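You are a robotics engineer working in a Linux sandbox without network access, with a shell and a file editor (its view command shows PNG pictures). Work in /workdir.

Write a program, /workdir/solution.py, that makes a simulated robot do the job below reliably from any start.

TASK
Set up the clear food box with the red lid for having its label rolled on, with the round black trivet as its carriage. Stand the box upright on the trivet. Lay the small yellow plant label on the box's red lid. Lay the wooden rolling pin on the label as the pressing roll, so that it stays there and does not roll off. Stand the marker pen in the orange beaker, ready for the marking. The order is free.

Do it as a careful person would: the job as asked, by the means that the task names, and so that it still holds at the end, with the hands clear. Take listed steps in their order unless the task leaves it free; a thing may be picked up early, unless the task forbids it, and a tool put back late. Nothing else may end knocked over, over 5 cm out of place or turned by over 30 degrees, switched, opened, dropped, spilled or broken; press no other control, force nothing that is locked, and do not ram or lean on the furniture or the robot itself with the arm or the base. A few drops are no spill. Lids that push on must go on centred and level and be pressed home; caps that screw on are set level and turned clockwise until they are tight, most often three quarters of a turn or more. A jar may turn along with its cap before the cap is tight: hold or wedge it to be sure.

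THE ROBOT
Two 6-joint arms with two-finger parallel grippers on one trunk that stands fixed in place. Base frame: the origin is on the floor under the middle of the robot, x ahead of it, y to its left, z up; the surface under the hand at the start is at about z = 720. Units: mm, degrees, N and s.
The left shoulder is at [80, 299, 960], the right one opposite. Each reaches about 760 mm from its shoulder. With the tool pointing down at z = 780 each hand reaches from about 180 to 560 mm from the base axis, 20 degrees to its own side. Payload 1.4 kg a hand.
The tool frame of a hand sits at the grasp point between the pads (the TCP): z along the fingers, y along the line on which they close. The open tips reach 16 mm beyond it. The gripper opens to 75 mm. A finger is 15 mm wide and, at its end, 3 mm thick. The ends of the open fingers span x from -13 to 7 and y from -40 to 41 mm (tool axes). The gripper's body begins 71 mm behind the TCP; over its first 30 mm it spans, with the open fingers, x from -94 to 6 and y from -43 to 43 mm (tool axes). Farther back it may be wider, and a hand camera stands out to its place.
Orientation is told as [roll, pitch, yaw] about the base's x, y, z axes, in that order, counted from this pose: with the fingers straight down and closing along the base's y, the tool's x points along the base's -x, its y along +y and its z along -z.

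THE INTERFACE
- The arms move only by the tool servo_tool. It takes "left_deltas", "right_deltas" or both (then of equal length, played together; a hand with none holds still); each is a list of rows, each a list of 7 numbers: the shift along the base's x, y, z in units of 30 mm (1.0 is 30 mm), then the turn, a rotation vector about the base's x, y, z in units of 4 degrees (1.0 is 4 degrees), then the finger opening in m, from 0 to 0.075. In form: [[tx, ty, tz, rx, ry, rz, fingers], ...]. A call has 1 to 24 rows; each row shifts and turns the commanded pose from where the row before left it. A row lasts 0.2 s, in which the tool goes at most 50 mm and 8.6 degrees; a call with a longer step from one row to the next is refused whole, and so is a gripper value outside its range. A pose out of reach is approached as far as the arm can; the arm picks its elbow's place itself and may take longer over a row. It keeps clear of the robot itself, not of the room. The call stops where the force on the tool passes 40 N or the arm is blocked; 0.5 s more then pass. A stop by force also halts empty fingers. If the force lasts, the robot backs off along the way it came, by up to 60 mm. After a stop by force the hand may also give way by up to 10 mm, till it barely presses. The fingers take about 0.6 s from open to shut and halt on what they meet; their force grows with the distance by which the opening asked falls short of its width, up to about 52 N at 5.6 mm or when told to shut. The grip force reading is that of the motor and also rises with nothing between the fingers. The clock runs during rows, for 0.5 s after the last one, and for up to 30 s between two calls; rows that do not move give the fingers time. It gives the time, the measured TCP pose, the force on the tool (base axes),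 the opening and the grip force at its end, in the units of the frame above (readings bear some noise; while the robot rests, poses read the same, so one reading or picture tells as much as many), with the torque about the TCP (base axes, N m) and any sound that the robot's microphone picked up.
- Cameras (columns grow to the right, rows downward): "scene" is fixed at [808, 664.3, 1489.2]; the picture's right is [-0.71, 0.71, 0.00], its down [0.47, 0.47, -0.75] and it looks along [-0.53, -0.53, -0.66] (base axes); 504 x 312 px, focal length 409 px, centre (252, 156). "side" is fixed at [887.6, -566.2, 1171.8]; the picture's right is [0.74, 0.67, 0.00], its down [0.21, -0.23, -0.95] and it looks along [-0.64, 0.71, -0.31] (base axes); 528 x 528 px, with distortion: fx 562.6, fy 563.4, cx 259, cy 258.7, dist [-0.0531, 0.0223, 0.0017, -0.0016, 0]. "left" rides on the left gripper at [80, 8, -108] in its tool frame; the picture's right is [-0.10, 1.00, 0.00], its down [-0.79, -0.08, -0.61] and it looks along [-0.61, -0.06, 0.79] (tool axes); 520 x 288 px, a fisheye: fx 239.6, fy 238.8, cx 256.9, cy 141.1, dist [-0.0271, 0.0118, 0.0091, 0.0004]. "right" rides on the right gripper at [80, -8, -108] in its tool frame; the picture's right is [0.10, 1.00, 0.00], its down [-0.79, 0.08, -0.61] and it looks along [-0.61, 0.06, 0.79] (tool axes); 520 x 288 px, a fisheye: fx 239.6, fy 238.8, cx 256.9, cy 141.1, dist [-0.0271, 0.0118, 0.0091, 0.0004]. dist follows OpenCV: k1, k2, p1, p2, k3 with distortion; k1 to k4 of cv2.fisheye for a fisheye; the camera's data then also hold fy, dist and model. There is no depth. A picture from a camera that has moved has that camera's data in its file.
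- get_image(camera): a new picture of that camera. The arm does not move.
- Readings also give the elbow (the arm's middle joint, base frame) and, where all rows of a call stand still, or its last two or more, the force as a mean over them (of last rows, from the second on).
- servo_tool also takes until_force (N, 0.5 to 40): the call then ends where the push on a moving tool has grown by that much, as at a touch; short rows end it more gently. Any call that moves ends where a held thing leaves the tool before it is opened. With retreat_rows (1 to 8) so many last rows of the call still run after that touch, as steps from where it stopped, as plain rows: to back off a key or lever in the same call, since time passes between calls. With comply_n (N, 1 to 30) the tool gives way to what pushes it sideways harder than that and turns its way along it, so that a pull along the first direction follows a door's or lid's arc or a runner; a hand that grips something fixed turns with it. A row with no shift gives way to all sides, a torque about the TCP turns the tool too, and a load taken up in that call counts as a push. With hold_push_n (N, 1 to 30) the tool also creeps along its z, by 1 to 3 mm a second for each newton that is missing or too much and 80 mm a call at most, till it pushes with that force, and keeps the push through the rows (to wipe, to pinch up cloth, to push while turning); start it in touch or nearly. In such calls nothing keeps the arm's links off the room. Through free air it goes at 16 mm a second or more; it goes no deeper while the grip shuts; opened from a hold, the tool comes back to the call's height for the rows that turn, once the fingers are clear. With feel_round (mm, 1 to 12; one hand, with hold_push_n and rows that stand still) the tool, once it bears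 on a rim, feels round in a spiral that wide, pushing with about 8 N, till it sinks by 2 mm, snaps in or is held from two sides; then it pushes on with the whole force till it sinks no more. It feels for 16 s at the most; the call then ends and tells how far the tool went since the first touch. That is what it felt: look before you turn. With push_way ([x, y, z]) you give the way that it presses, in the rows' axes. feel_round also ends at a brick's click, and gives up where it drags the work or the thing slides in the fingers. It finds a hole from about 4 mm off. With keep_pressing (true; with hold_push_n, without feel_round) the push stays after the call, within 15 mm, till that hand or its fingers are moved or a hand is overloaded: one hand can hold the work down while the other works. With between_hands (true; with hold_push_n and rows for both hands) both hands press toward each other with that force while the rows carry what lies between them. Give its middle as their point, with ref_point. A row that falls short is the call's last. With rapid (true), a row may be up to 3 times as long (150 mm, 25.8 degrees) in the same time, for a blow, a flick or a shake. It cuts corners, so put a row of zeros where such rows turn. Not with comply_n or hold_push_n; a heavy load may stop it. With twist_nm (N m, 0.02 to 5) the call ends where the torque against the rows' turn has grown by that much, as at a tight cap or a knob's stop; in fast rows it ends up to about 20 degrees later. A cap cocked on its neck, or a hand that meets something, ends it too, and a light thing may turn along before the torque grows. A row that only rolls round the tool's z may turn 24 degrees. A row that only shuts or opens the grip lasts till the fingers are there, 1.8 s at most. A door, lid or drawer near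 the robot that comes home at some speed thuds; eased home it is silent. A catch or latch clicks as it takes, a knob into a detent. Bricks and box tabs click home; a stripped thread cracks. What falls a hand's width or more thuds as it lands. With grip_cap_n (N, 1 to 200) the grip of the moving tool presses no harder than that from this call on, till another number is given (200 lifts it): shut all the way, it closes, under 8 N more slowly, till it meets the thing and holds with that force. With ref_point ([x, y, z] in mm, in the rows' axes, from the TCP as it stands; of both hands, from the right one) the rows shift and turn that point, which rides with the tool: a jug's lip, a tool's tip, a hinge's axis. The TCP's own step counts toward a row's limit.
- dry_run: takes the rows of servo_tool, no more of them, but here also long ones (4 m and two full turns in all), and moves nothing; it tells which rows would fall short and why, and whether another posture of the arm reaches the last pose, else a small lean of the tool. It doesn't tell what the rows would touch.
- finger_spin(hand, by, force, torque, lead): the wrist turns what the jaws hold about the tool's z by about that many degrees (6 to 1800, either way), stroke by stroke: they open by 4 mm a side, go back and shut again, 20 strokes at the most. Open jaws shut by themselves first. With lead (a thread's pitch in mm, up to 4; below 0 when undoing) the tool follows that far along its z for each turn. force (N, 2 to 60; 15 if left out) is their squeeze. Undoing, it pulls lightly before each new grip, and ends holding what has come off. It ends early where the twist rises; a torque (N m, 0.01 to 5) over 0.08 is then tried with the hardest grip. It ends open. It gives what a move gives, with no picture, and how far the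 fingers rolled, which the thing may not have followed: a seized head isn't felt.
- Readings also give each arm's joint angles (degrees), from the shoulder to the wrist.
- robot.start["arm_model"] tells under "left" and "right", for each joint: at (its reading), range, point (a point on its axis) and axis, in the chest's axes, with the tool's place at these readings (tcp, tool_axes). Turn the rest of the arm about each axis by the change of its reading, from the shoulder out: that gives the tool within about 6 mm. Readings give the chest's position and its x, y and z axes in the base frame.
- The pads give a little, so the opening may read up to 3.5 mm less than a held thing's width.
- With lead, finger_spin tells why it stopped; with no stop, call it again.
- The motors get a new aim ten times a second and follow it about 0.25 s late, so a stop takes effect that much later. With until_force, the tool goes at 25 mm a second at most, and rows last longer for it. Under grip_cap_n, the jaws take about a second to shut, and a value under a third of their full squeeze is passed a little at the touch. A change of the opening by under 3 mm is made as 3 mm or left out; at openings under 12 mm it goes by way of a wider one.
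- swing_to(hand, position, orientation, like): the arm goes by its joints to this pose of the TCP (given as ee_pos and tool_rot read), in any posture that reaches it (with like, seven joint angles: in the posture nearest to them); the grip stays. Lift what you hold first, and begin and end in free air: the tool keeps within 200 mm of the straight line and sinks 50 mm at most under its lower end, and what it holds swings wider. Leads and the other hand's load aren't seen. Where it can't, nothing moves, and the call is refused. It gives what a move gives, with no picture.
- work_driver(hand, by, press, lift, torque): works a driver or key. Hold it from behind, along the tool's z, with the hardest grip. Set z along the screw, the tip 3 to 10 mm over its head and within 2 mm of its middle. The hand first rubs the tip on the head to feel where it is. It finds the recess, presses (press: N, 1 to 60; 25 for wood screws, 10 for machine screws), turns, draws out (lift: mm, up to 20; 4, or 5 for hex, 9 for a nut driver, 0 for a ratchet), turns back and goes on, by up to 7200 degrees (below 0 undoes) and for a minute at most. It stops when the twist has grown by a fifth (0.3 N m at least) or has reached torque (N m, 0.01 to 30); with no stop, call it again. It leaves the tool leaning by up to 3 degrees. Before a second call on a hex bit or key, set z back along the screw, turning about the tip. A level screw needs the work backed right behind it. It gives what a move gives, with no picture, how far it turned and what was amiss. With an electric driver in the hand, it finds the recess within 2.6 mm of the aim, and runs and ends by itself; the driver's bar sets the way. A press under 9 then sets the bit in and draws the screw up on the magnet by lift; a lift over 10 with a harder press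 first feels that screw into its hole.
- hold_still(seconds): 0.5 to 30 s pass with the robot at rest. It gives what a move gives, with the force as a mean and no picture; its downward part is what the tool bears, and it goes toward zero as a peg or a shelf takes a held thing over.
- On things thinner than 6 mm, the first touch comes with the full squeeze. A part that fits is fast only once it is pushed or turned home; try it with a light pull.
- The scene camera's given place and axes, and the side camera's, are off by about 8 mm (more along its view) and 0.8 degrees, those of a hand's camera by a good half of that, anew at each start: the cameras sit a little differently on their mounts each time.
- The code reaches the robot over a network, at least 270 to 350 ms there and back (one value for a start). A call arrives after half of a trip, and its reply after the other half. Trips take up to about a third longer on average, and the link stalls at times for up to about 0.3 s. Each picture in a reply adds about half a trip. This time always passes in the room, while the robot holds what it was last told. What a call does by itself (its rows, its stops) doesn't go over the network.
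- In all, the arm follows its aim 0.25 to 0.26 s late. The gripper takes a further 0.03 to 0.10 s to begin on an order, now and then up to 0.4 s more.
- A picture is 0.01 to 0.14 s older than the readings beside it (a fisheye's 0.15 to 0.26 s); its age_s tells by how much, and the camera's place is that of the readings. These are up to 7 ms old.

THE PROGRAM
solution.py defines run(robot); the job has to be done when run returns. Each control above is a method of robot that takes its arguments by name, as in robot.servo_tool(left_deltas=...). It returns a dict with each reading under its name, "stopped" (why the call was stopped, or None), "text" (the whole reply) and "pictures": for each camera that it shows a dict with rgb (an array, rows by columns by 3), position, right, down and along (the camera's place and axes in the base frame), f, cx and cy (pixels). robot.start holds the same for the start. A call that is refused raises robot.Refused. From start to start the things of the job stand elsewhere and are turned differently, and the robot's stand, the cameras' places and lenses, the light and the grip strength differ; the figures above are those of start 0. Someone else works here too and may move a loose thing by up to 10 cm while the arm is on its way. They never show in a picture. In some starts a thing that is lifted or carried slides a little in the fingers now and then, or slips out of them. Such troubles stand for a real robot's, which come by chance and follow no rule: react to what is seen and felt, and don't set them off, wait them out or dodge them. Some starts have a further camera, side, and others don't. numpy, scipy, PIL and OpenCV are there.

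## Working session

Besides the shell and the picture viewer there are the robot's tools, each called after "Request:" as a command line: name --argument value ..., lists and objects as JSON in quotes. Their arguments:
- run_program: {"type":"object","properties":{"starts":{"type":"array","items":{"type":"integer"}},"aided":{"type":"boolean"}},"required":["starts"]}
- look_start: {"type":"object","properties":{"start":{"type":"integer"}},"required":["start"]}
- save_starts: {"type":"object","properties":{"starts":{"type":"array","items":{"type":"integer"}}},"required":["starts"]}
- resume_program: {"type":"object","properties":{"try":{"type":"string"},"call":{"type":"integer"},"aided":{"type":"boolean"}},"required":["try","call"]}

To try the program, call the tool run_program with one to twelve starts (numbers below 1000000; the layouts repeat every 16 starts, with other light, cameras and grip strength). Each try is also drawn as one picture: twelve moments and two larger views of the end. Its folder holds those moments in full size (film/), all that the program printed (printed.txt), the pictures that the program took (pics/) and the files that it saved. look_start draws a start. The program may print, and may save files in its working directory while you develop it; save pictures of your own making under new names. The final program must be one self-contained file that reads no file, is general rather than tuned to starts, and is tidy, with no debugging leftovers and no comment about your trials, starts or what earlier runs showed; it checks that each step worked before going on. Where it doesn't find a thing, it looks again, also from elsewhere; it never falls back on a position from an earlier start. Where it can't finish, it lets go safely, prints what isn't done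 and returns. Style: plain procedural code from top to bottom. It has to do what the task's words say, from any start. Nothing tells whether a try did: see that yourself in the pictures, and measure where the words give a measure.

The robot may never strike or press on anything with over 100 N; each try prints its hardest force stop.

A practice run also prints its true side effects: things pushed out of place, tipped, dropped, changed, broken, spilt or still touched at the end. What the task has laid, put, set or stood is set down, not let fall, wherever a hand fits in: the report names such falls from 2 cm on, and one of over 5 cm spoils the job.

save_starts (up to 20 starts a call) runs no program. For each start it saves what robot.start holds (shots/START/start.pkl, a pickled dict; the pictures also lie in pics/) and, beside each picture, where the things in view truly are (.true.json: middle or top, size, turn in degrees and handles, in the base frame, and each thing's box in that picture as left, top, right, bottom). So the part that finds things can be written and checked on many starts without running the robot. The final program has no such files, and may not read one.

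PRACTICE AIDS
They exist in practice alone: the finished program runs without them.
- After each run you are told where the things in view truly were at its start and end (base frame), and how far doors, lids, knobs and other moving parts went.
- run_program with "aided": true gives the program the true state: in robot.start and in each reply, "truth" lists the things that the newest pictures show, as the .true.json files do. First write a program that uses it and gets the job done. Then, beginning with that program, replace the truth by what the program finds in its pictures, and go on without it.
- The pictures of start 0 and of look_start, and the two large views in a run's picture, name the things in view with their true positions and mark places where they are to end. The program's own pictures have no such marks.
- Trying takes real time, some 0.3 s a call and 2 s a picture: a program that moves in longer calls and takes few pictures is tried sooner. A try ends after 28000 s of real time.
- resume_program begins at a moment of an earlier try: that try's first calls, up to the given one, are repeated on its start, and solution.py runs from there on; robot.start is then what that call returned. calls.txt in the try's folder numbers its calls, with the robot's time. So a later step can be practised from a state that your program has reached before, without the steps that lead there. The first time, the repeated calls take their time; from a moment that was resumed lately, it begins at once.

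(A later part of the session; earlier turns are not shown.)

View /workdir/v/show.png

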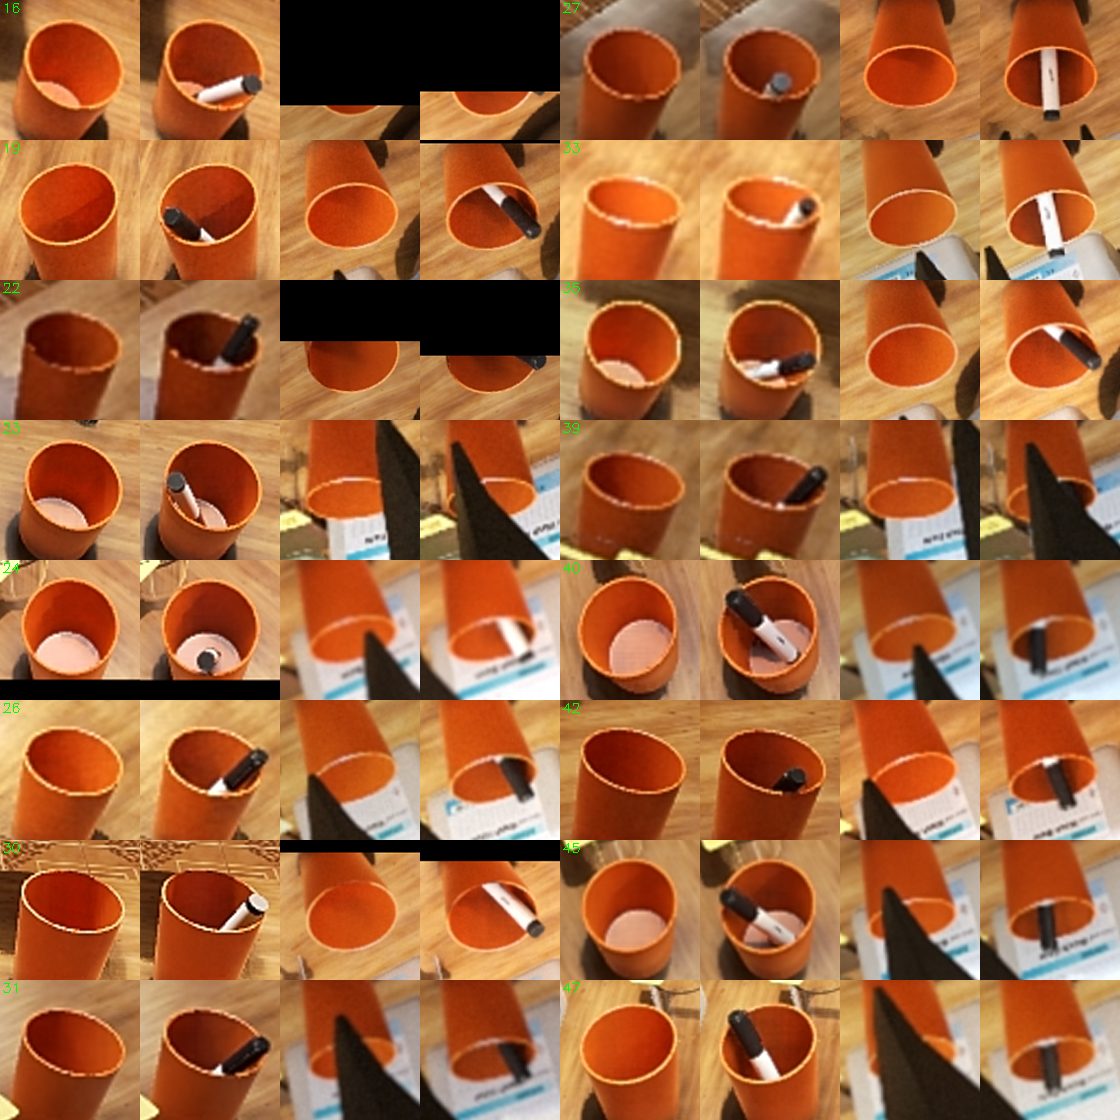

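```bash
cd /workdir && ls && wc -l src/*.py && cat e9.py && cat src/a_head.py src/b_arm.py
```

```text
__pycache__
an1.py
an2.py
brief.py
build.py
collect.py
core.py
dev.py
e1.py
e2.py
e3.py
e4.py
e5.py
e6.py
e7.py
e8.py
e9.py
ed.py
fing.npy
fing.py
hist.py
kin.py
learn.py
lib.py
models.py
mont.py
perview.pkl
perview.py
pics
plotc.py
prof.pkl
reach.py
replay3.py
runs
shape.py
shots
show.py
solution.py
src
src_bak_021
src_old
start0
stiff.py
summ.py
t_fill.py
t_fill2.py
t_fing.py
t_lag.py
t_lag2.py
t_lay.py
t_mc.py
t_mc2.py
t_pen.py
t_pg.py
t_plan.py
t_plan2.py
t_scene.py
t_span.py
t_why.py
v
vib.py
vis.py
x_box.py
x_fric.py
x_lab.py
x_pop.py
x_rel.py
x_vib.py
  210 src/a_head.py
   71 src/b_arm.py
   85 src/c_filter.py
  261 src/d_vision.py
  132 src/e_look.py
  186 src/f_move.py
  380 src/g_steps.py
 1325 total
from ed import edit
edit('src/g_steps.py',
('''    grip(hand, 0, grip_cap_n=SQUEEZE[name])
''','''    if not grip(hand, 0, grip_cap_n=SQUEEZE[name]):
        grip(hand, 0)
'''),
('''        world["pen_let_go"] = True
        del world["axes"][name]
''','''        world["pen"] = "let go"
        del world["axes"][name]
'''),
('''        return world["pen_let_go"]
''','''        return world["pen"] == "in the beaker"
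'''),
('''        views, missing = look(), False
        for name in names:
            if name == "pen" and world["pen_let_go"] and "beaker" not in world["lost"]:
                world["pen_let_go"] = beaker_filled(views)
            if not (name == "pen" and world["pen_let_go"] or name == "label" and in_place("pin")):
''','''        views, missing = look(), False
        for name in names:
            if name == "pen" and world["pen"] == "let go" and "beaker" not in world["lost"] and beaker_filled(views):
                world["pen"] = "in the beaker"
                lose(name)
            if not (name == "pen" and in_place("pen") or name == "label" and in_place("pin")):
'''))
edit('src/c_filter.py',('pen_let_go=False','pen="outside"'))
"""Stack box, label and rolling pin on the trivet, and stand the marker pen in the beaker.

Things are found by matching their outlines in the pictures.  One Kalman filter holds
their poses together with the errors of the cameras and of the arms' joint readings,
so every look also tells where the fingers truly are.  Units: mm, degrees, N.
"""
import copy
import functools
import itertools

import cv2
import numpy as np
from numpy.lib.stride_tricks import sliding_window_view
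from scipy.spatial import ConvexHull
from scipy.spatial.transform import Rotation

HANDS = ("left", "right")
JOINTS = [0, 1, 3, 4, 5, 6]
TABLE = 720.0
OPEN = 75.0
UP = np.array([0.0, 0.0, 1.0])
BASE = (np.zeros(3), np.eye(3))
FINGERS_DOWN = np.diag([-1.0, 1.0, -1.0])

# Everything that is learnt while the job runs.
world = {}


# ---------------------------------------------------------------- geometry

def unit(v):
    return v / (np.linalg.norm(v, axis=-1, keepdims=True) + 1e-9)


def turn(vector):
    return cv2.Rodrigues(np.radians(np.asarray(vector, float)))[0]


def turn_vector(axes):
    return Rotation.from_matrix(axes).as_rotvec(degrees=True)


def from_angles(roll, pitch, yaw):
    return turn([0, 0, yaw]) @ turn([0, pitch, 0]) @ turn([roll, 0, 0])


def to_angles(axes):
    return Rotation.from_matrix(axes).as_euler("xyz", degrees=True)


def squared(axes):
    left, _, right = np.linalg.svd(axes)
    return left @ right


def heading(v):
    return np.degrees(np.arctan2(v[1], v[0]))


def level(angle):
    return turn([0, 0, angle])[:, 0]


def shifts(radii, step):
    """No shift, then level shifts by these lengths in all directions."""
    return [np.zeros(3)] + [radius * level(way) for radius in radii for way in range(0, 360, step)]


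def better(*options):
    """The first of the options that begin with the greatest worth."""
    return max(options, key=lambda option: option[0])


def combine(outer, inner):
    """A pose is (position, axes); this gives the pose of `inner`, told within `outer`."""
    return outer[0] + outer[1] @ inner[0], outer[1] @ inner[1]


def invert(pose):
    return -pose[1].T @ pose[0], pose[1].T


def carried(pose, points):
    return points @ pose[1].T + pose[0]


def shifted(pose, shift):
    return pose[0] + shift, pose[1]


def backed(pose, distance):
    return shifted(pose, -distance * pose[1][:, 2])


def difference(start, end):
    return np.r_[end[0] - start[0], turn_vector(end[1] @ start[1].T)]


def distance(start, end):
    return np.linalg.norm(end[0] - start[0])


# ---------------------------------------------------------------- shapes of the things

def rounded(length, width, radius, z, x=0.0, steps=7):
    corners = []
    for k, (sx, sy) in enumerate(((1, 1), (-1, 1), (-1, -1), (1, -1))):
        a = (k + np.linspace(0, 1, steps)) * np.pi / 2
        corners.append(np.c_[x + sx * (length / 2 - radius) + radius * np.cos(a),
                             sy * (width / 2 - radius) + radius * np.sin(a), np.full(steps, z)])
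    return np.vstack(corners)


def upright(*rings):
    return np.vstack([rounded(2 * r, 2 * r, r, z, steps=13) for z, r in rings])


def lying(*rings):
    return upright(*rings)[::2, [2, 0, 1]]


def block(xs, ys, zs):
    return np.array(list(itertools.product(xs, ys, zs)), float)


# Colours are told as (log brightness, greenness, warmth).  For each material: how it stands out
# at its edge in these and in glare, the shades it takes from shadow to full light, and their leeway.
MATERIALS = {
    "red": ((0.3, -8, 0, 0), [(4.4, -0.3, 0.38), (5.3, -0.4, 0.48), (6.1, -0.29, 0.34), (6.5, -0.1, 0.12)],
            (0.13, 0.16)),
    "orange": ((0.5, -7, 4, 0), [(4.5, -0.24, 0.42), (5.3, -0.28, 0.55), (5.8, -0.17, 0.5), (6.15, -0.07, 0.38)],
               (0.17, 0.14)),
    "iron": ((-1, -3, -8, 0), [(4.2, -0.02, 0.13), (5.3, -0.02, 0.08), (6.1, -0.01, 0.06)], (0.07, 0.11)),
    "yellow": ((0.3, 10, 0.5, 3.5), [(5.1, 0.13, 0.38), (6.1, 0.13, 0.28), (6.5, 0.11, 0.16), (6.7, 0.04, 0.04)],
               (0.07, 0.11)),
    "wood": ((1.8, 4, 0.5, 1.5), [(4.8, -0.06, 0.36), (5.3, -0.05, 0.36), (6.4, 0.04, 0.17), (6.7, 0.02, 0.04)],
             (0.05, 0.1)),
    "white": ((0.4, -5, -8, 1), [(5.2, 0, 0.13), (6.1, 0.01, 0.08), (6.7, 0, 0.02)], (0.035, 0.09)),
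    "black": ((-1.5, -3, -7, 0), [(4.0, -0.02, 0.14), (5.3, -0.01, 0.11), (6.1, 0, 0.05)], (0.07, 0.13)),
    "finger": ((-1.2, 0, -1, 0), [(3.8, 0, 0.1), (5.8, 0, 0.1)], (0.3, 0.4)),
}

# Convex parts (material, corners, number of edge samples) about the thing's middle, x along it.
# The box is known by its lid.
PARTS = {
    "box": [("red", np.vstack([rounded(168, 97, 25, -7), rounded(168, 97, 25, 5),
                               rounded(160, 90, 21, 9)]), 64),
            ("red", block((83, 85), (-24, 24), (-17, 4)), 16),
            ("red", block((-85, -83), (-24, 24), (-17, 4)), 16)],
    "trivet": [("iron", upright((2, 90), (7, 90), (9, 87)), 64)],
    "beaker": [("orange", upright((-57, 34), (56, 43)), 56)],
    "label": [("yellow", np.vstack([rounded(37, 62, 5, z, 34) for z in (-0.5, 0.5)]), 32),
              ("yellow", np.vstack([rounded(80, 11, 3, z, -12.5) for z in (-0.5, 0.5)]), 32)],
    "pen": [("black", lying((19.5, 9), (64, 9), (66.5, 7)), 20), ("white", lying((-61, 8.5), (19.5, 8.5)), 24),
            ("black", lying((-67.5, 6), (-61, 6)), 5)],
    "pin": [("wood", lying((-130, 25), (-127, 27.5), (127, 27.5), (130, 25)), 48),
            ("wood", lying((130, 9), (175, 13), (203, 11), (210, 7)), 20),
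            ("wood", lying((-130, 9), (-175, 13), (-203, 11), (-210, 7)), 20)],
}
HEIGHT = {"box": 59.5, "trivet": 9, "beaker": 57.5, "label": 1, "pen": 9, "pin": 27.5}
TOP = 9  # of the trivet and of the lid, over their middles
HEAD = np.array([34.0, 0.0, 0.0])  # the middle of the label's head
HEADINGS = {"box": range(0, 180, 6), "trivet": [0], "beaker": [0], "label": range(0, 360, 8),
            "pen": range(0, 360, 6), "pin": range(0, 180, 2)}

# The outline of one finger as its camera sees it, in tool axes, y counted from its pad.
FINGER_EDGE = np.array([[-48, 2.5, -32], [-32, 1, -17], [-20, 0.4, -2], [-8, 0.4, 14], [4.7, 0.4, 16],
                        [4.7, 2.9, 16], [5, 4.7, 6], [5, 6.1, -4], [5, 10.2, -18], [5, 16.5, -32]])


def solid(corners):
    """A convex body as its corners and the planes of its faces."""
    hull = ConvexHull(corners)
    return corners[hull.vertices], np.unique(hull.equations.round(3), axis=0)


SOLIDS = {name: [solid(corners) for _, corners, _ in parts] for name, parts in PARTS.items()}
SOLIDS["box"].append(solid(np.vstack([rounded(160, 88, 21, -4), rounded(148, 76, 18, -59)])))
BEAKER_WALLS = [solid(np.vstack([block((29, 34), (-11, 11), (-57,)), block((40, 44), (-14, 14), (57,))])
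                      @ turn([0, 0, angle])) for angle in range(0, 360, 36)]
STAND_HEIGHT = 93  # of the label on the glass that it lies on at first
LABEL_STAND = solid(upright((-STAND_HEIGHT, 34), (-2, 40)))
ROBOT_STAND = solid(block((-100, 145), (-420, 420), (860, 925)))
TABLE_TOP = solid(block((200, 1200), (-1000, 1000), (TABLE - 40, TABLE)))


@functools.lru_cache(maxsize=None)
def hand_solids(gap):
    """The two fingers, their slides, the gripper's body, its camera and the wrist, in tool axes."""
    finger = np.vstack([block((-7, 5), (0, 3), (16,)), block((-22, 5), (0, 6), (-4,)),
                        block((-72, 5), (0, 30), (-54,))]) + [0, gap / 2, 0]
    return [solid(corners) for corners in (
        finger, finger * [1, -1, 1], block((-90, 5), (-gap / 2 - 33, gap / 2 + 33), (-70, -54)),
        block((-94, 6), (-43, 43), (-100, -70)), block((0, 98), (-22, 22), (-128, -92)),
        block((-120, -10), (-35, 35), (-275, -100)))]


def separation(relative, first, second):
    """At least how far apart two solids are, the first having this pose within the second's axes."""
    return max((carried(pose, one[0]) @ other[1][:, :3].T + other[1][:, 3]).min(0).max()
               for pose, one, other in ((relative, first, second), (invert(relative), second, first)))


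def screened(points, eye, pose, planes):
    """Which points a solid hides from the eye."""
    near, far = (carried(invert(pose), p) @ planes[:, :3].T + planes[:, 3] for p in (eye, points))
    crossing = near / (near - far + 1e-9)
    return np.where(far < near, crossing, 0).max(1) < np.minimum(np.where(far < near, 1, crossing).min(1), 1)


# ---------------------------------------------------------------- the arms' kinematics

def read_arm_model(start, hand):
    model, chest = start["arm_model"][hand], np.array(start["chest position"])
    return {"at": np.array(model["at"])[JOINTS], "range": np.array(model["range"])[JOINTS],
            "point": np.array(model["point"])[JOINTS] + chest,
            "axis": unit(np.array(model["axis"])[JOINTS]),
            "tool": (np.array(model["tcp"]) + chest, squared(np.array(model["tool_axes"]).T))}


def chain(hand, joints):
    """The tool's pose at these joint angles, and a point and the direction of each axis."""
    arm = world["arm"][hand]
    link, points, axes = BASE, [], []
    for point, axis, angle in zip(arm["point"], arm["axis"], joints - arm["at"]):
        points.append(link[0] + link[1] @ point)
        axes.append(link[1] @ axis)
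        swing = turn(axis * angle)
        link = combine(link, (point - swing @ point, swing))
    return combine(link, arm["tool"]), np.array(points), np.array(axes)


def forward(hand, joints):
    return chain(hand, joints)[0]


def bearing(hand, point):
    return heading(point - world["arm"][hand]["point"][0])


def inverse(hand, pose, joints=None):
    """Joint angles that put the tool at this pose, or None."""
    arm = world["arm"][hand]
    if joints is None:
        joints = np.array([arm["axis"][0][2] * bearing(hand, pose[0]), 45, 65, 55, 90, 0.0])
    for _ in range(20):
        here, points, directions = chain(hand, joints)
        miss = difference(here, pose) * [1, 1, 1, 3, 3, 3]
        if np.linalg.norm(miss) < 0.05:
            return joints
        slopes = np.c_[np.radians(np.cross(directions, here[0] - points)), 3 * directions]
        step = np.linalg.solve(slopes @ slopes.T + 0.02 * np.eye(6), slopes @ miss)
        joints = np.clip(joints + step * min(1, 25 / np.abs(step).max()), *arm["range"].T)
    return None


def comfort(hand, joints):
    """1 or more with a well bent elbow and no joint near its limit, below 0 at the end of the arm's reach."""
    low, high = world["arm"][hand]["range"].T
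    return min((min(*(joints - low), *(high - joints)) - 3) / 15, (joints[2] - 18) / 42)


def leaning(towards, lean, sideways=0.0):
    """Tool axes with the camera behind, the fingertips swung `lean` degrees `towards` a heading."""
    return turn([0, 0, towards]) @ turn([sideways, 0, 0]) @ turn([0, -lean, 0]) @ FINGERS_DOWN


def take_readings(reply):
    world["reply"] = reply
    world["read"] = {hand: (np.array(reply[hand + "_ee_pos"]),
                            from_angles(*reply[hand + "_tool_rot"]) @ FINGERS_DOWN) for hand in HANDS}


def read_joints(hand):
    return np.array(world["reply"][hand + "_joint angles"])[JOINTS]


def read_gap(hand):
    return world["reply"][hand + "_finger_gap"]
```

```bash
cd /workdir && cat src/c_filter.py src/d_vision.py
```

```text
# ---------------------------------------------------------------- the filter

# Six numbers for each of these, with their spread before anything is seen.
SPREAD = {"scene": [7, 7, 7, 0.6, 0.6, 0.6], "side": [7, 7, 7, 0.6, 0.6, 0.6]}
for side in HANDS:
    SPREAD[side + " mount"] = [4.5, 4.5, 4.5, 0.3, 0.3, 0.3]
    SPREAD[side + " offset"] = [1.0, 2.0, 2.0, 2.0, 1.8, 2.5]
    SPREAD[side + " play"] = [0.3, 0.35, 0.35, 0.5, 0.4, 0.4]
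SPREAD.update({name: [30, 30, 0.5, 0.2, 0.2, 20] for name in PARTS})
# How a held thing shifts in tool axes: always a little, and more when it slides between the pads.
GIVE = dict.fromkeys(PARTS, [0.5, 0.1, 0.5, 0.2, 0.7, 0.2]) | {"box": [2, 1, 2, 2, 2, 2]}
SLIDE = [8, 1, 8, 1.5, 10, 1.5]
SLOT = {name: np.arange(6) + 6 * k for k, name in enumerate(SPREAD)}


def begin(robot):
    start = robot.start
    take_readings(start)
    world.update(robot=robot, axes={}, lost=set(PARTS), held={}, seen_at={}, detail={},
                 found_at={}, taken_from={}, pen_let_go=False,
                 state=np.zeros(6 * len(SPREAD)),
                 cov=np.diag(np.concatenate(list(SPREAD.values())) ** 2),
                 arm={hand: read_arm_model(start, hand) for hand in HANDS},
                 gap=dict.fromkeys(HANDS, OPEN), lead=dict.fromkeys(HANDS, np.zeros(6)),
                 force=dict.fromkeys(HANDS, np.zeros(3)),
                 fixed=[name for name in ("scene", "side") if name in start["pictures"]],
                 mount={hand: combine(invert(world["read"][hand]), given_pose(start["pictures"][hand]))
                        for hand in HANDS})


def values(key, state=None):
    return (world["state"] if state is None else state)[SLOT[key]]


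def joint_error(hand, state=None):
    return values(hand + " offset", state) + values(hand + " play", state)


def tool_pose(hand, state=None):
    """Where the tool truly is."""
    pose, joints = world["read"][hand], read_joints(hand)
    read, true = forward(hand, joints), forward(hand, joints + joint_error(hand, state))
    return pose[0] + true[0] - read[0], true[1] @ read[1].T @ pose[1]


def true_joints(hand):
    joints = read_joints(hand) + joint_error(hand)
    finer = inverse(hand, tool_pose(hand), joints)
    return joints if finer is None else finer


def thing_pose(name, state=None):
    """Where a thing is.  The filter tells a held thing in the axes of the tool that holds it."""
    numbers, hand = values(name, state), world["held"].get(name)
    pose = numbers[:3], turn(numbers[3:]) @ world["axes"][name]
    return combine(tool_pose(hand, state), pose) if hand else pose


def set_thing(name, pose, spread=None, hand=None):
    """Forget what was known of a thing and start again from this pose."""
    world["held"].pop(name, None)
    if hand:
        world["held"][name], pose = hand, combine(invert(tool_pose(hand)), pose)
    slot, world["axes"][name] = SLOT[name], pose[1]
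    world["state"][slot] = np.r_[pose[0], 0, 0, 0]
    world["cov"][slot, :] = world["cov"][:, slot] = 0
    world["cov"][slot, slot] = np.square(SPREAD[name] if spread is None else spread)
    world["lost"].discard(name)


def loosen(name, spread):
    world["cov"][SLOT[name], SLOT[name]] += np.square(spread)


def fade_play(hand):
    """The play in the joints is known less well the farther they have turned since the last look."""
    joints, slot = read_joints(hand), SLOT[hand + " play"]
    keep = np.exp(-0.15 - np.linalg.norm(joints - world["seen_at"].get(hand, joints)) / 50)
    world["seen_at"][hand] = joints
    world["state"][slot] *= keep
    world["cov"][slot, :] *= keep
    world["cov"][:, slot] *= keep
    loosen(hand + " play", np.sqrt(1 - keep ** 2) * np.array(SPREAD[hand + " play"]))


# ---------------------------------------------------------------- pictures

def given_pose(picture):
    axes = np.array([picture["right"], picture["down"], picture["along"]], float).T
    return np.array(picture["position"], float), squared(axes)


def material_maps(rgb):
    """For each material, side by side: how much each pixel stands out as it, and whether its shade suits."""
    red, green, blue = np.moveaxis(cv2.GaussianBlur(rgb.astype(np.float32), (0, 0), 0.7), 2, 0)
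    total = red + green + blue + 45
    bright, greenness, warmth = np.log(total), (2 * green - red - blue) / total, (red - blue) / total
    colour = np.dstack([bright, greenness, warmth, np.maximum(bright - 6.1, 0)])
    maps = []
    for contrast, shades, leeway in MATERIALS.values():
        levels, greens, warms = np.transpose(shades)
        miss = np.linalg.norm([(bright - np.clip(bright, levels[0], levels[-1])) / 0.2,
                               (greenness - np.interp(bright, levels, greens)) / leeway[0],
                               (warmth - np.interp(bright, levels, warms)) / leeway[1]], axis=0)
        maps.append(np.dstack([colour @ contrast, np.clip(2.5 - 1.5 * miss, 0, 1)]))
    return np.hstack(maps).astype(np.float32)


def camera_pose(view, state=None):
    camera = view["camera"]
    if camera in HANDS:
        error, pose = values(camera + " mount", state), world["mount"][camera]
    else:
        error, pose = values(camera, state), given_pose(view["picture"])
    pose = pose[0] + error[:3], turn(error[3:]) @ pose[1]
    return combine(tool_pose(camera, state), pose) if camera in HANDS else pose


def project(view, eye, points):
    picture = view["picture"]
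    x, y, z = np.moveaxis((points - eye[0]) @ eye[1], -1, 0)
    k = picture.get("dist")
    if picture.get("model") == "fisheye":
        radius = np.hypot(x, y) + 1e-9
        angle = np.arctan2(radius, z)
        scale = angle * np.polyval([*k[::-1], 1], np.minimum(angle, 1.4) ** 2) / radius
        a, b = x * scale, y * scale
    else:
        a, b = x / np.maximum(z, 1), y / np.maximum(z, 1)
        if k is not None:
            r2 = np.minimum(a * a + b * b, 1.0)
            scale = np.polyval([k[4], k[1], k[0], 1], r2)
            a, b = (a * scale + 2 * k[2] * a * b + k[3] * (r2 + 2 * a * a),
                    b * scale + k[2] * (r2 + 2 * b * b) + 2 * k[3] * a * b)
    return np.stack([picture["f"] * a + picture["cx"] - 0.5,
                     picture.get("fy", picture["f"]) * b + picture["cy"] - 0.5], -1)


def sample(image, pixels):
    pixels = pixels.astype(np.float32)
    return cv2.remap(image, pixels[..., 0], pixels[..., 1], cv2.INTER_LINEAR)


def sample_material(maps, pixels, material):
    width = maps.shape[1] // len(MATERIALS)
    columns = np.clip(pixels[..., 0], 0, width - 1) + width * material
    return np.moveaxis(sample(maps, np.stack([columns, pixels[..., 1]], -1)), -1, 0)


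def along_line(line, count, eye):
    """Points on a line of corners that look evenly spaced from the eye, and its direction at each."""
    steps, ranges = np.diff(line, axis=0), np.linalg.norm(line - eye, axis=1)
    run = np.r_[0, np.cumsum(np.linalg.norm(np.diff(unit(line - eye), axis=0), axis=1))]
    at = (np.arange(count) + 0.5) * run[-1] / count
    k = np.searchsorted(run, at) - 1
    before, after = (at - run[k]) * ranges[k], (run[k + 1] - at) * ranges[k + 1]
    return line[k] + steps[k] * (before / (before + after))[:, None], unit(steps[k])


def outline(corners, eye):
    """The closed line round a convex part as seen from `eye`."""
    rays = corners - eye
    ahead = unit(unit(rays).mean(0))
    across = unit(np.cross(ahead, [0.3, 0.9, 0.1]))
    flat = rays @ np.array([across, np.cross(ahead, across)]).T / np.maximum(rays @ ahead, 1)[:, None]
    order = cv2.convexHull((1000 * flat).astype(np.float32), returnPoints=False)[:, 0]
    return corners[np.r_[order, order[0]]]


def edges(name, pose, eye):
    """Points on a thing's outline, the inward direction at each and its material's number."""
    eye = pose[1].T @ (eye - pose[0])
    lines = [outline(corners, eye) for _, corners, _ in PARTS[name]]
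    walls = [unit(np.cross(line[:-1] - eye, np.diff(line, axis=0))) for line in lines]
    found = []
    for k, (material, _, count) in enumerate(PARTS[name]):
        points, way = along_line(lines[k], count, eye)
        inward = unit(np.cross(points - eye, way))
        free = np.ones(count, bool)
        for wall in walls[:k] + walls[k + 1:]:
            free &= ((points - inward - eye) @ wall.T).min(1) < 0
        found.append(np.c_[points, inward, np.full(count, list(MATERIALS).index(material))][free])
    found = np.vstack(found)
    return found[:, :3], found[:, 3:6], found[:, 6]


def finger_edges(gap, eye):
    line = FINGER_EDGE + [0, gap / 2, 0]
    tip = [along_line(line[4:6], 2, eye), along_line(line, 30, eye)]
    points, way = np.vstack([t[0] for t in tip]), np.vstack([t[1] for t in tip])
    points, way = np.vstack([points, points * [1, -1, 1]]), np.vstack([way, way * [-1, 1, -1]])
    return points, unit(np.cross(points - eye, way)), np.full(len(points), list(MATERIALS).index("finger"))


def clear_pixels(view):
    """1 where the picture shows the room, 0 at its border and where it shows the robot."""
    picture, camera, eye = view["picture"], view["camera"], camera_pose(view)
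    clear = np.zeros(picture["rgb"].shape[:2], np.float32)
    clear[3:-3, 3:-3] = 1
    rows, columns = np.indices(clear.shape)
    clear[np.hypot(columns - picture["cx"], rows - picture["cy"]) > 1.06 * picture["f"]] = 0
    for hand in HANDS:
        solids = hand_solids(round(read_gap(hand)))[:4 if hand == camera else None]
        bodies = [carried(tool_pose(hand), corners) for corners, _ in solids]
        if camera not in HANDS:
            points, cube = chain(hand, read_joints(hand))[1], block(*[(-30, 30)] * 3)
            bodies += [np.vstack([a + cube, b + cube]) for a, b in zip(points[1:3], points[2:4])]
        for corners in bodies:
            line = along_line(outline(corners, eye[0]), 100, eye[0])[0]
            if hand == camera or ((line - eye[0]) @ eye[1][:, 2]).min() > 20:
                line = project(view, eye, line).round().astype(np.int32)
                cv2.fillPoly(clear, [line], 0)
                cv2.polylines(clear, [line], True, 0, 5)
    return clear


def edge_model(view, names, state, unknowns=True):
    """The edges of these things (and of the fingers) as a function of the state, made linear.

    Gives their pixels, inward normals, materials and owners, which of them are in view,
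    and the pixels' derivatives.
    """
    camera, eye = view["camera"], camera_pose(view, state)[0]

    def frame(name, at):
        return tool_pose(camera, at) if name == "fingers" else thing_pose(name, at)

    def points(at, step=0.0):
        return np.vstack([carried(frame(name, at), f[0] + step * f[1]) for name, f in zip(names, found)])

    def pixels(at, step=0.0):
        return project(view, camera_pose(view, at), points(at, step))

    found = [finger_edges(read_gap(camera), world["mount"][camera][0]) if name == "fingers"
             else edges(name, frame(name, state), eye) for name in names]
    owner = np.concatenate([[name] * len(f[0]) for name, f in zip(names, found)])
    here, places = pixels(state), points(state)
    shown = (owner == "fingers") | (sample(view["clear"], here[None])[0] > 0.9)
    for other in set(world["axes"]) - world["lost"]:
        for _, planes in SOLIDS[other]:
            shown &= (owner == other) | ~screened(places + UP, eye, frame(other, state), planes)
    slopes = np.zeros((*here.shape, len(state)))
    for key in SLOT if unknowns else ():
        if key.split()[0] in (camera, *names, *map(world["held"].get, names)):
            for k in SLOT[key]:
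                slopes[..., k] = (pixels(state + 0.01 * np.eye(len(state))[k]) - here) / 0.01
    return here, unit(pixels(state, 0.1) - here), np.hstack([f[2] for f in found]), owner, shown, slopes


def nearest_edges(view, pixels, normals, material, reach):
    """How far along its normal each edge lies in the picture, and how clear it is (0 to 1)."""
    steps = np.arange(-reach - 1.5, reach + 1.75, 0.5)
    likeness, suits = sample_material(view["maps"], pixels[:, None] + steps[:, None] * normals[:, None],
                                      material[:, None])
    rise, steps = likeness[:, 4:] - likeness[:, :-4], steps[2:-2]
    suits = 0.2 + 0.8 * np.maximum(suits[:, 5:-1], suits[:, 6:])
    peak = suits * (rise[:, 1:-1] >= rise[:, :-2]) * (rise[:, 1:-1] > rise[:, 2:])
    worth = peak * np.tanh(rise[:, 1:-1]) * np.exp(-0.5 * (steps[1:-1] / reach) ** 2)
    n, k = np.arange(len(pixels)), worth.argmax(1)
    before, top, after = rise[n, k], rise[n, k + 1], rise[n, k + 2]
    fine = 0.25 * (before - after) / np.minimum(before - 2 * top + after, -1e-6)
    return steps[k + 1] + np.clip(fine, -0.5, 0.5), peak[n, k] * np.clip(np.tanh(2.5 * top), 0, 1)


def align(view, names):
    """Draw many states from the filter's spread and give the one whose edges fit best."""
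    state, random = world["state"], np.random.default_rng(0)
    pixels, normals, material, owner, shown, slopes = edge_model(view, names, state)
    covered = ~shown & (sample(view["clear"], pixels[None])[0] > 0.9)
    root = np.linalg.cholesky(world["cov"])
    moves = slopes.reshape(-1, len(state)) @ root
    best = np.zeros((1, len(state)))
    for blur, scale in ((5, 1.0), (3.5, 0.45), (2.5, 0.25), (1.5, 0.12)):
        draws = best[random.integers(len(best), size=3000)] + scale * random.normal(size=(3000, len(state)))
        at = pixels + (draws @ moves.T).reshape(len(draws), -1, 2)
        maps = cv2.GaussianBlur(view["maps"], (0, 0), blur / 2)
        inner, suits = sample_material(maps, at + blur * normals, material)
        outer = sample_material(maps, at - blur * normals, material)[0]
        clear = np.where(owner == "fingers", shown, sample(view["clear"], at) * ~covered)
        fit = (np.tanh(inner - outer) * (0.2 + suits) * clear).sum(1)
        best = draws[np.argsort(-fit)[:12]]
    return state + root @ best[0]


def fit_edges(view, names, state, reaches=(6, 4, 3, 2)):
    """One update of the filter, begun at `state`.

    Gives the new state and covariance, and for each thing the share of its visible outline
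    that matched and the share that is visible.
    """
    prior = np.linalg.inv(world["cov"])
    for reach in reaches:
        pixels, normals, material, owner, shown, slopes = edge_model(view, names, state)
        slopes = np.einsum("nck,nc->nk", slopes, normals)
        offset, clarity = nearest_edges(view, pixels, normals, material, reach)
        step = np.zeros(len(state))
        for _ in range(5):
            weight = shown * clarity / (1 + ((offset - slopes @ step) * 3 / reach) ** 2) / 2.5
            information = prior + slopes.T @ (slopes * weight[:, None])
            step = np.linalg.solve(information, slopes.T @ (weight * offset)
                                   + prior @ (world["state"] - state))
        state = state + step
    matched = shown * clarity * (np.abs(offset - slopes @ step) < 1.3)
    shares = {name: (matched[owner == name].sum() / max(shown[owner == name].sum(), 1),
                     shown[owner == name].mean()) for name in names}
    return state, np.linalg.inv(information), shares


def candidates(view, name, z, low, high):
    """The likeliest poses of a thing lying at height z between two corners of the table."""
    eye, pitch, cells = camera_pose(view), 3.0, 40
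    margin = int(1.3 * max(np.abs(corners).max() for _, corners, _ in PARTS[name]) / pitch) + 24
    grid = (np.arange(cells + 2 * margin) - margin - cells // 2) * pitch
    found = []
    for x, y in itertools.product(*[np.arange(a + 60, b + 59, 120) for a, b in zip(low, high)]):
        middle = np.array([x, y, z])
        pixels = project(view, eye, middle + np.dstack(np.meshgrid(grid, grid, [0], indexing="ij")))
        clear = sliding_window_view(sample(view["clear"], pixels) > 0.9, (cells, cells))
        if not clear[margin, margin].any():
            continue
        maps = {k: sliding_window_view(sample_material(view["maps"], pixels, k).copy(), (cells, cells), (1, 2))
                for k in {list(MATERIALS).index(part[0]) for part in PARTS[name]}}
        depth = np.clip(1.5 * np.linalg.norm(middle - eye[0]) / view["picture"]["f"], 3.5, 5)
        for angle in HEADINGS[name]:
            pose = (middle, turn([0, 0, angle]))
            points, inward, material = edges(name, pose, eye[0])
            rays = carried(pose, np.array([points + depth * inward, points - depth * inward])) - eye[0]
            spots = (eye[0] + rays * (z - eye[0][2]) / np.minimum(rays[..., 2:], -1) - middle)[..., :2]
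            spots = np.clip(np.round(spots / pitch).astype(int) + margin, 0, 2 * margin)
            fit, count = 0, 0
            for k, (likeness, suits) in maps.items():
                inner, outer = (tuple(s.T) for s in spots[:, material == k])
                shown = clear[inner] & clear[outer]
                fit += (np.tanh(likeness[inner] - likeness[outer]) * (0.2 + 0.8 * suits[inner]) * shown).sum(0)
                count += shown.sum(0)
            fit = fit / np.maximum(count, 0.7 * len(points))
            i, j = np.unravel_index(fit.argmax(), fit.shape)
            found.append((fit[i, j], middle + [grid[margin + i], grid[margin + j], 0], pose[1]))
    best = []
    for fit, place, axes in sorted(found, key=lambda f: -f[0]):
        if fit > 0.15 and len(best) < 4 and all(np.linalg.norm(place - p) > 15 or axes[:, 0] @ a[:, 0] < 0
                                                for p, a in best):
            best.append((place, axes))
    return best
```

```bash
cd /workdir && cat src/e_look.py src/f_move.py
```

```text
# ---------------------------------------------------------------- looking

WORKPLACE = np.array([[200, -480], [800, 600]])
MAY_LIE_ON = {"box": ["trivet"], "label": ["trivet", "box"], "pin": ["trivet", "box"], "pen": ["trivet", "box"]}


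def remembered():
    return copy.deepcopy({key: world[key] for key in ("state", "cov", "axes", "lost")})


def match(view, names):
    """Update the filter with those of these things that are in view and match.  Gives their shares."""
    if names:
        _, _, _, owner, shown, _ = edge_model(view, names, world["state"], unknowns=False)
        names = [name for name in names if shown[owner == name].mean() > 0.15]
    if not names:
        return {}
    state, cov, shares = fit_edges(view, names, align(view, names))
    good = [name for name in names if shares[name][0] > 0.4]
    if good and good != names:
        state, cov, better = fit_edges(view, good, align(view, good))
        shares.update(better)
    if good:
        world.update(state=state, cov=cov)
    return shares


def steady_picture(camera):
    """A hand may swing on after a move, unseen by the readings: wait for two pictures that agree."""
    for _ in range(8):
        picture = world["robot"].get_image(camera=camera)["pictures"][camera]
        grey = np.log(picture["rgb"].astype(np.float32).mean(2) + 20)
        detail = unit((cv2.GaussianBlur(grey, (0, 0), 2) - cv2.GaussianBlur(grey, (0, 0), 6)).ravel())
        last, world["detail"][camera] = world["detail"].get(camera), detail
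        if camera not in HANDS or last is not None and detail @ last > 0.99:
            break
    return picture


def take_view(camera):
    picture = steady_picture(camera)
    view = {"camera": camera, "picture": picture, "maps": material_maps(picture["rgb"])}
    if camera in HANDS:
        world["read"][camera] = combine(given_pose(picture), invert(world["mount"][camera]))
        fade_play(camera)
        view["clear"] = clear_pixels(view)
        match(view, ["fingers"])
    return view


def look(hand=None):
    """Take a picture with every camera and learn from them, from this hand's first.  Gives the views."""
    known = sorted(set(PARTS) - world["lost"])
    views = [take_view(camera) for camera in sorted(HANDS, key=lambda other: other != hand) + world["fixed"]]
    for name in known:
        loosen(name, GIVE[name] if name in world["held"] else [0.5, 0.5, 0, 0, 0, 0.4])
    for view in views:
        view["clear"] = clear_pixels(view)
        view["shares"] = match(view, known)
    return views


def backing(shares, name):
    """The share of a thing's outline that matched in several views; less where little of it shows."""
    matched, shown = np.transpose([some.get(name, (0, 0)) for some in shares])
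    return matched @ shown / max(shown.sum(), 0.6)


def search(view, name):
    """The poses at which a thing fits one picture best, whatever was known of it."""
    areas = [(TABLE + HEIGHT[name], *WORKPLACE)] + [(TABLE + STAND_HEIGHT, *WORKPLACE)] * (name == "label")
    for other in sorted(set(MAY_LIE_ON.get(name, ())) - world["lost"]):
        place = thing_pose(other)[0]
        areas.append((place[2] + TOP + HEIGHT[name], place[:2] - 60, place[:2] + 60))
    kept, found = remembered(), []
    for pose in [pose for area in areas for pose in candidates(view, name, *area)]:
        set_thing(name, pose)
        state, _, shares = fit_edges(view, [name], world["state"])
        found.append((backing([shares], name), thing_pose(name, state)))
    world.update(kept)
    return [pose for worth, pose in sorted(found, key=lambda trial: -trial[0])[:3] if worth > 0.4]


def guesses(views, name):
    """Poses, each with its spread, to which a thing may have slid or been moved."""
    if name not in world["lost"]:
        yield thing_pose(name), SLIDE if name in world["held"] else [10, 10, 1, 1, 2, 10]
    if name not in world["held"]:
        for view in sorted(views, key=lambda view: view["camera"] in HANDS):
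            yield from ((pose, SPREAD[name]) for pose in search(view, name))


def check(views, name):
    """Seek a thing anew unless the views together bear out where it is thought to be."""
    worth, hand = backing([view["shares"] for view in views], name), world["held"].get(name)
    if worth > 0.6:
        return
    best = max(worth + 0.15, 0.5), None
    for pose, spread in guesses(views, name):
        kept = remembered()
        set_thing(name, pose, spread, hand)
        shares = [match(view, [name]) for view in sorted(views, key=lambda view: view["camera"] in HANDS)]
        best = better(best, (backing(shares, name), remembered()))
        world.update(kept)
        if best[1] and best[0] > 0.7:
            break
    if best[1]:
        world.update(best[1])
    elif worth < 0.3 and not hand:
        world["lost"].add(name)


def confirm(name, hand=None):
    """Look again, also at what is held.  True if the thing is seen about where it was thought to be."""
    before, views = None if name in world["lost"] else thing_pose(name), look(hand)
    for other in {name: None} | world["held"]:
        check(views, other)
    return bool(before) and name not in world["lost"] and distance(before, thing_pose(name)) < 15


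def beaker_filled(views):
    """Whether something that is not orange shows in the beaker's mouth."""
    mouth = carried(thing_pose("beaker"), upright(*[(56, radius) for radius in range(8, 38, 4)]))
    shares = []
    for view in views:
        eye = camera_pose(view)
        pixels = project(view, eye, mouth)[None]
        clear = sample(view["clear"], pixels) > 0.9
        if clear.mean() > 0.5 and unit(eye[0] - mouth.mean(0))[2] > 0.2:
            suits = sample_material(view["maps"], pixels, list(MATERIALS).index("orange"))[1]
            shares.append((suits[clear] < 0.1).mean())
    return max(shares, default=0) > 0.06
# ---------------------------------------------------------------- moving

# For each joint: the torque (N mm) that bends it by a degree, and the degrees by which it trails its aim.
STIFFNESS = np.array([1400, 1400, 1400, 175, 175, 175])
FRICTION = np.array([0.19, 0.66, 0.52, 0.42, 0.35, 0.33])


def obstacles(skip=()):
    """Placed solids that a hand has to keep clear of."""
    things = [("table", BASE, TABLE_TOP), ("robot", BASE, ROBOT_STAND)]
    things += [(name, thing_pose(name), body) for name in world["axes"] if name not in world["held"]
               for body in (BEAKER_WALLS if name == "beaker" else SOLIDS[name])]
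    if "label" in world["axes"]:
        things.append(("stand", world["found_at"].get("label") or thing_pose("label"), LABEL_STAND))
    return [(pose, body, carried(pose, body[0])) for name, pose, body in things if name not in skip]


def clearance(pose, bodies, around):
    """The least room between some solids at this pose and the obstacles, up to 40 mm."""
    room = 40
    for body in bodies:
        corners = carried(pose, body[0])
        for other_pose, other, others in around:
            if max(*(corners.min(0) - others.max(0)), *(others.min(0) - corners.max(0))) < room:
                room = min(room, separation(combine(invert(other_pose), pose), body, other))
    return room


def grip_of(name):
    """The pose of a held thing in the tool's axes."""
    return combine(invert(tool_pose(world["held"][name])), thing_pose(name))


def ease(hand, poses, gap, touched):
    """How easily a hand takes all these poses: 1 with room to spare, below 0 not at all.

    Its fingers alone may meet the `touched` things.
    """
    worth, bodies, around, untouched = 1, hand_solids(gap), obstacles(), obstacles(touched)
    for pose in poses:
        joints = inverse(hand, pose)
        if joints is None:
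            return -9
        worth = min(worth, comfort(hand, joints), clearance(pose, bodies[:2], untouched) / 14,
                    (clearance(pose, bodies[2:], around) - 4) / 18)
    return worth


def aim(hand, joints, lead, force):
    """The pose to command so that the soft arm stands at these joints and exerts this force."""
    pose, points, axes = chain(hand, joints)
    bend = np.cross(axes, pose[0] - points) @ force / STIFFNESS
    return forward(hand, joints - joint_error(hand) + lead + bend)


def play(paths, forces=None, **options):
    """Move the hands through these lists of joint angles, while their forces change to the given ones.

    False where the robot stopped on the way.
    """
    rows = {}
    for hand, path in paths.items():
        old, aims = world["force"][hand], []
        world["force"][hand] = forces[hand] if forces else old
        for before, joints, force in zip(path[:1] + path, path + path[-1:],
                                         np.linspace(old, world["force"][hand], len(path) + 1)):
            world["lead"][hand] = np.clip(world["lead"][hand] + 6 * (joints - before), -FRICTION, FRICTION)
            aims.append(aim(hand, joints, world["lead"][hand], force))
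        steps = [difference(a, b) / [30, 30, 30, 4, 4, 4] for a, b in zip(aims, aims[1:])]
        rows[hand + "_deltas"] = [[*map(float, step), world["gap"][hand] / 1000] for step in steps]
    for first in range(0, len(steps), 24):
        chunk = {key: some[first:first + 24] for key, some in rows.items()}
        try:
            take_readings(world["robot"].servo_tool(**chunk, **options))
        except world["robot"].Refused:
            return False
        if world["reply"]["stopped"]:
            for hand in paths:
                world["lead"][hand], world["force"][hand] = np.zeros(6), np.zeros(3)
            return False
    for hand, path in paths.items():
        world["lead"][hand] = np.clip(world["lead"][hand] + path[-1] - true_joints(hand), -FRICTION, FRICTION)
    return True


def shares_of(change, step):
    """Fractions of a way, rising smoothly to 1 with at most `step` mm or a fifth as many degrees a row."""
    rows = int(np.ceil(1.5 * max(np.linalg.norm(change[:3]), 5 * np.linalg.norm(change[3:]), 1) / step))
    time = np.linspace(0, 1, rows + 1)[1:]
    return time * time * (3 - 2 * time)


def glide(goals, step=10, forces=None):
    """Move the hands in straight lines to these poses."""
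    changes = {hand: difference(tool_pose(hand), goal) for hand, goal in goals.items()}
    shares = max((shares_of(change, step) for change in changes.values()), key=len)
    paths = {hand: [true_joints(hand)] for hand in goals}
    for (hand, change), share in itertools.product(changes.items(), shares):
        place, axes = tool_pose(hand)
        joints = inverse(hand, (place + share * change[:3], turn(share * change[3:]) @ axes), paths[hand][-1])
        if joints is None:
            return False
        paths[hand].append(joints)
    return play(paths, forces)


def settle(goals):
    """Take out what the soft joints left of a move."""
    for _ in range(3):
        if max(distance(tool_pose(hand), goal) for hand, goal in goals.items()) < 1.5 or not glide(goals, 4):
            break


def touch_down(hand, depth):
    """Lower a load in small steps till the hand stays behind them, and hand its weight over to what it met."""
    heights = [tool_pose(hand)[0][2]]
    for _ in range(depth // 2):
        moved = glide({hand: shifted(tool_pose(hand), -2 * UP)}, 2)
        heights.append(tool_pose(hand)[0][2])
        if not moved or len(heights) > 2 and heights[-3] - heights[-1] < 1.2:
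            break
    glide({hand: shifted(tool_pose(hand), 3 * UP)}, 0.7, {hand: np.zeros(3)})


def exert(forces):
    return play({hand: [true_joints(hand)] * 8 for hand in forces}, forces)


def grip(hand, gap, **options):
    world["gap"][hand] = gap
    return play({hand: [true_joints(hand)] * 6}, **options)


def joint_path(hand, stations, step):
    """Joint angles, row by row, through these stations."""
    path = [stations[0]]
    for a, b in zip(stations, stations[1:]):
        poses = [forward(hand, a + share * (b - a)) for share in np.linspace(0, 1, 9)]
        change = 8 * np.abs([difference(*pair) for pair in zip(poses, poses[1:])]).max(0)
        path += [a + share * (b - a) for share in shares_of(change, step) if np.abs(b - a).max() > 0.1]
    return path


def travel(hand, goal, step=32):
    """Go to a pose by the joints, rising on the way as far as is needed to keep clear of things."""
    start, around = tool_pose(hand), obstacles()
    load = {name: grip_of(name) for name, holder in world["held"].items() if holder == hand}
    first, last = true_joints(hand), inverse(hand, goal)
    if last is None:
        return False

    def room(pose):
        return min([clearance(pose, hand_solids(round(max(read_gap(hand), world["gap"][hand]))), around)]
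                   + [clearance(combine(pose, within), SOLIDS[name], around) for name, within in load.items()])

    def raised(pose, z):
        """Joints for a pose lifted to height z, or drawn in as well where the arm would not reach it."""
        inward = -level(bearing(hand, pose[0]))
        rise = max(z - pose[0][2], 0)
        tries = (inverse(hand, shifted(pose, rise * (UP + share * inward))) for share in (0, 0.5, 1))
        return next((joints for joints in tries if joints is not None), None)

    wanted, routes = min(28, room(start) - 2, room(goal) - 2), []
    for z in min(start[0][2], goal[0][2]) + np.array([0, 30, 60, 100, 150, 210]):
        stations = [joints for joints in (first, raised(start, z), raised(goal, z), last) if joints is not None]
        path = joint_path(hand, stations, step)
        routes.append((min(room(forward(hand, joints)) for joints in path), path))
        if routes[-1][0] >= wanted:
            break
    least, path = better(*routes)
    if least < min(wanted, 8):
        return False
    return play({hand: path})


def park(hand, x=340, y=340, towards=-35, lean=25):
    """Lift a hand out of the cameras' way, to where its own camera overlooks the table."""
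    out = 1 if hand == "left" else -1
    goal = np.array([x, y * out, 990.0]), leaning(towards * out, lean)
    if distance(tool_pose(hand), goal) > 30 and not travel(hand, goal):
        glide({hand: shifted(tool_pose(hand), 40 * UP)})
        travel(hand, goal)
```

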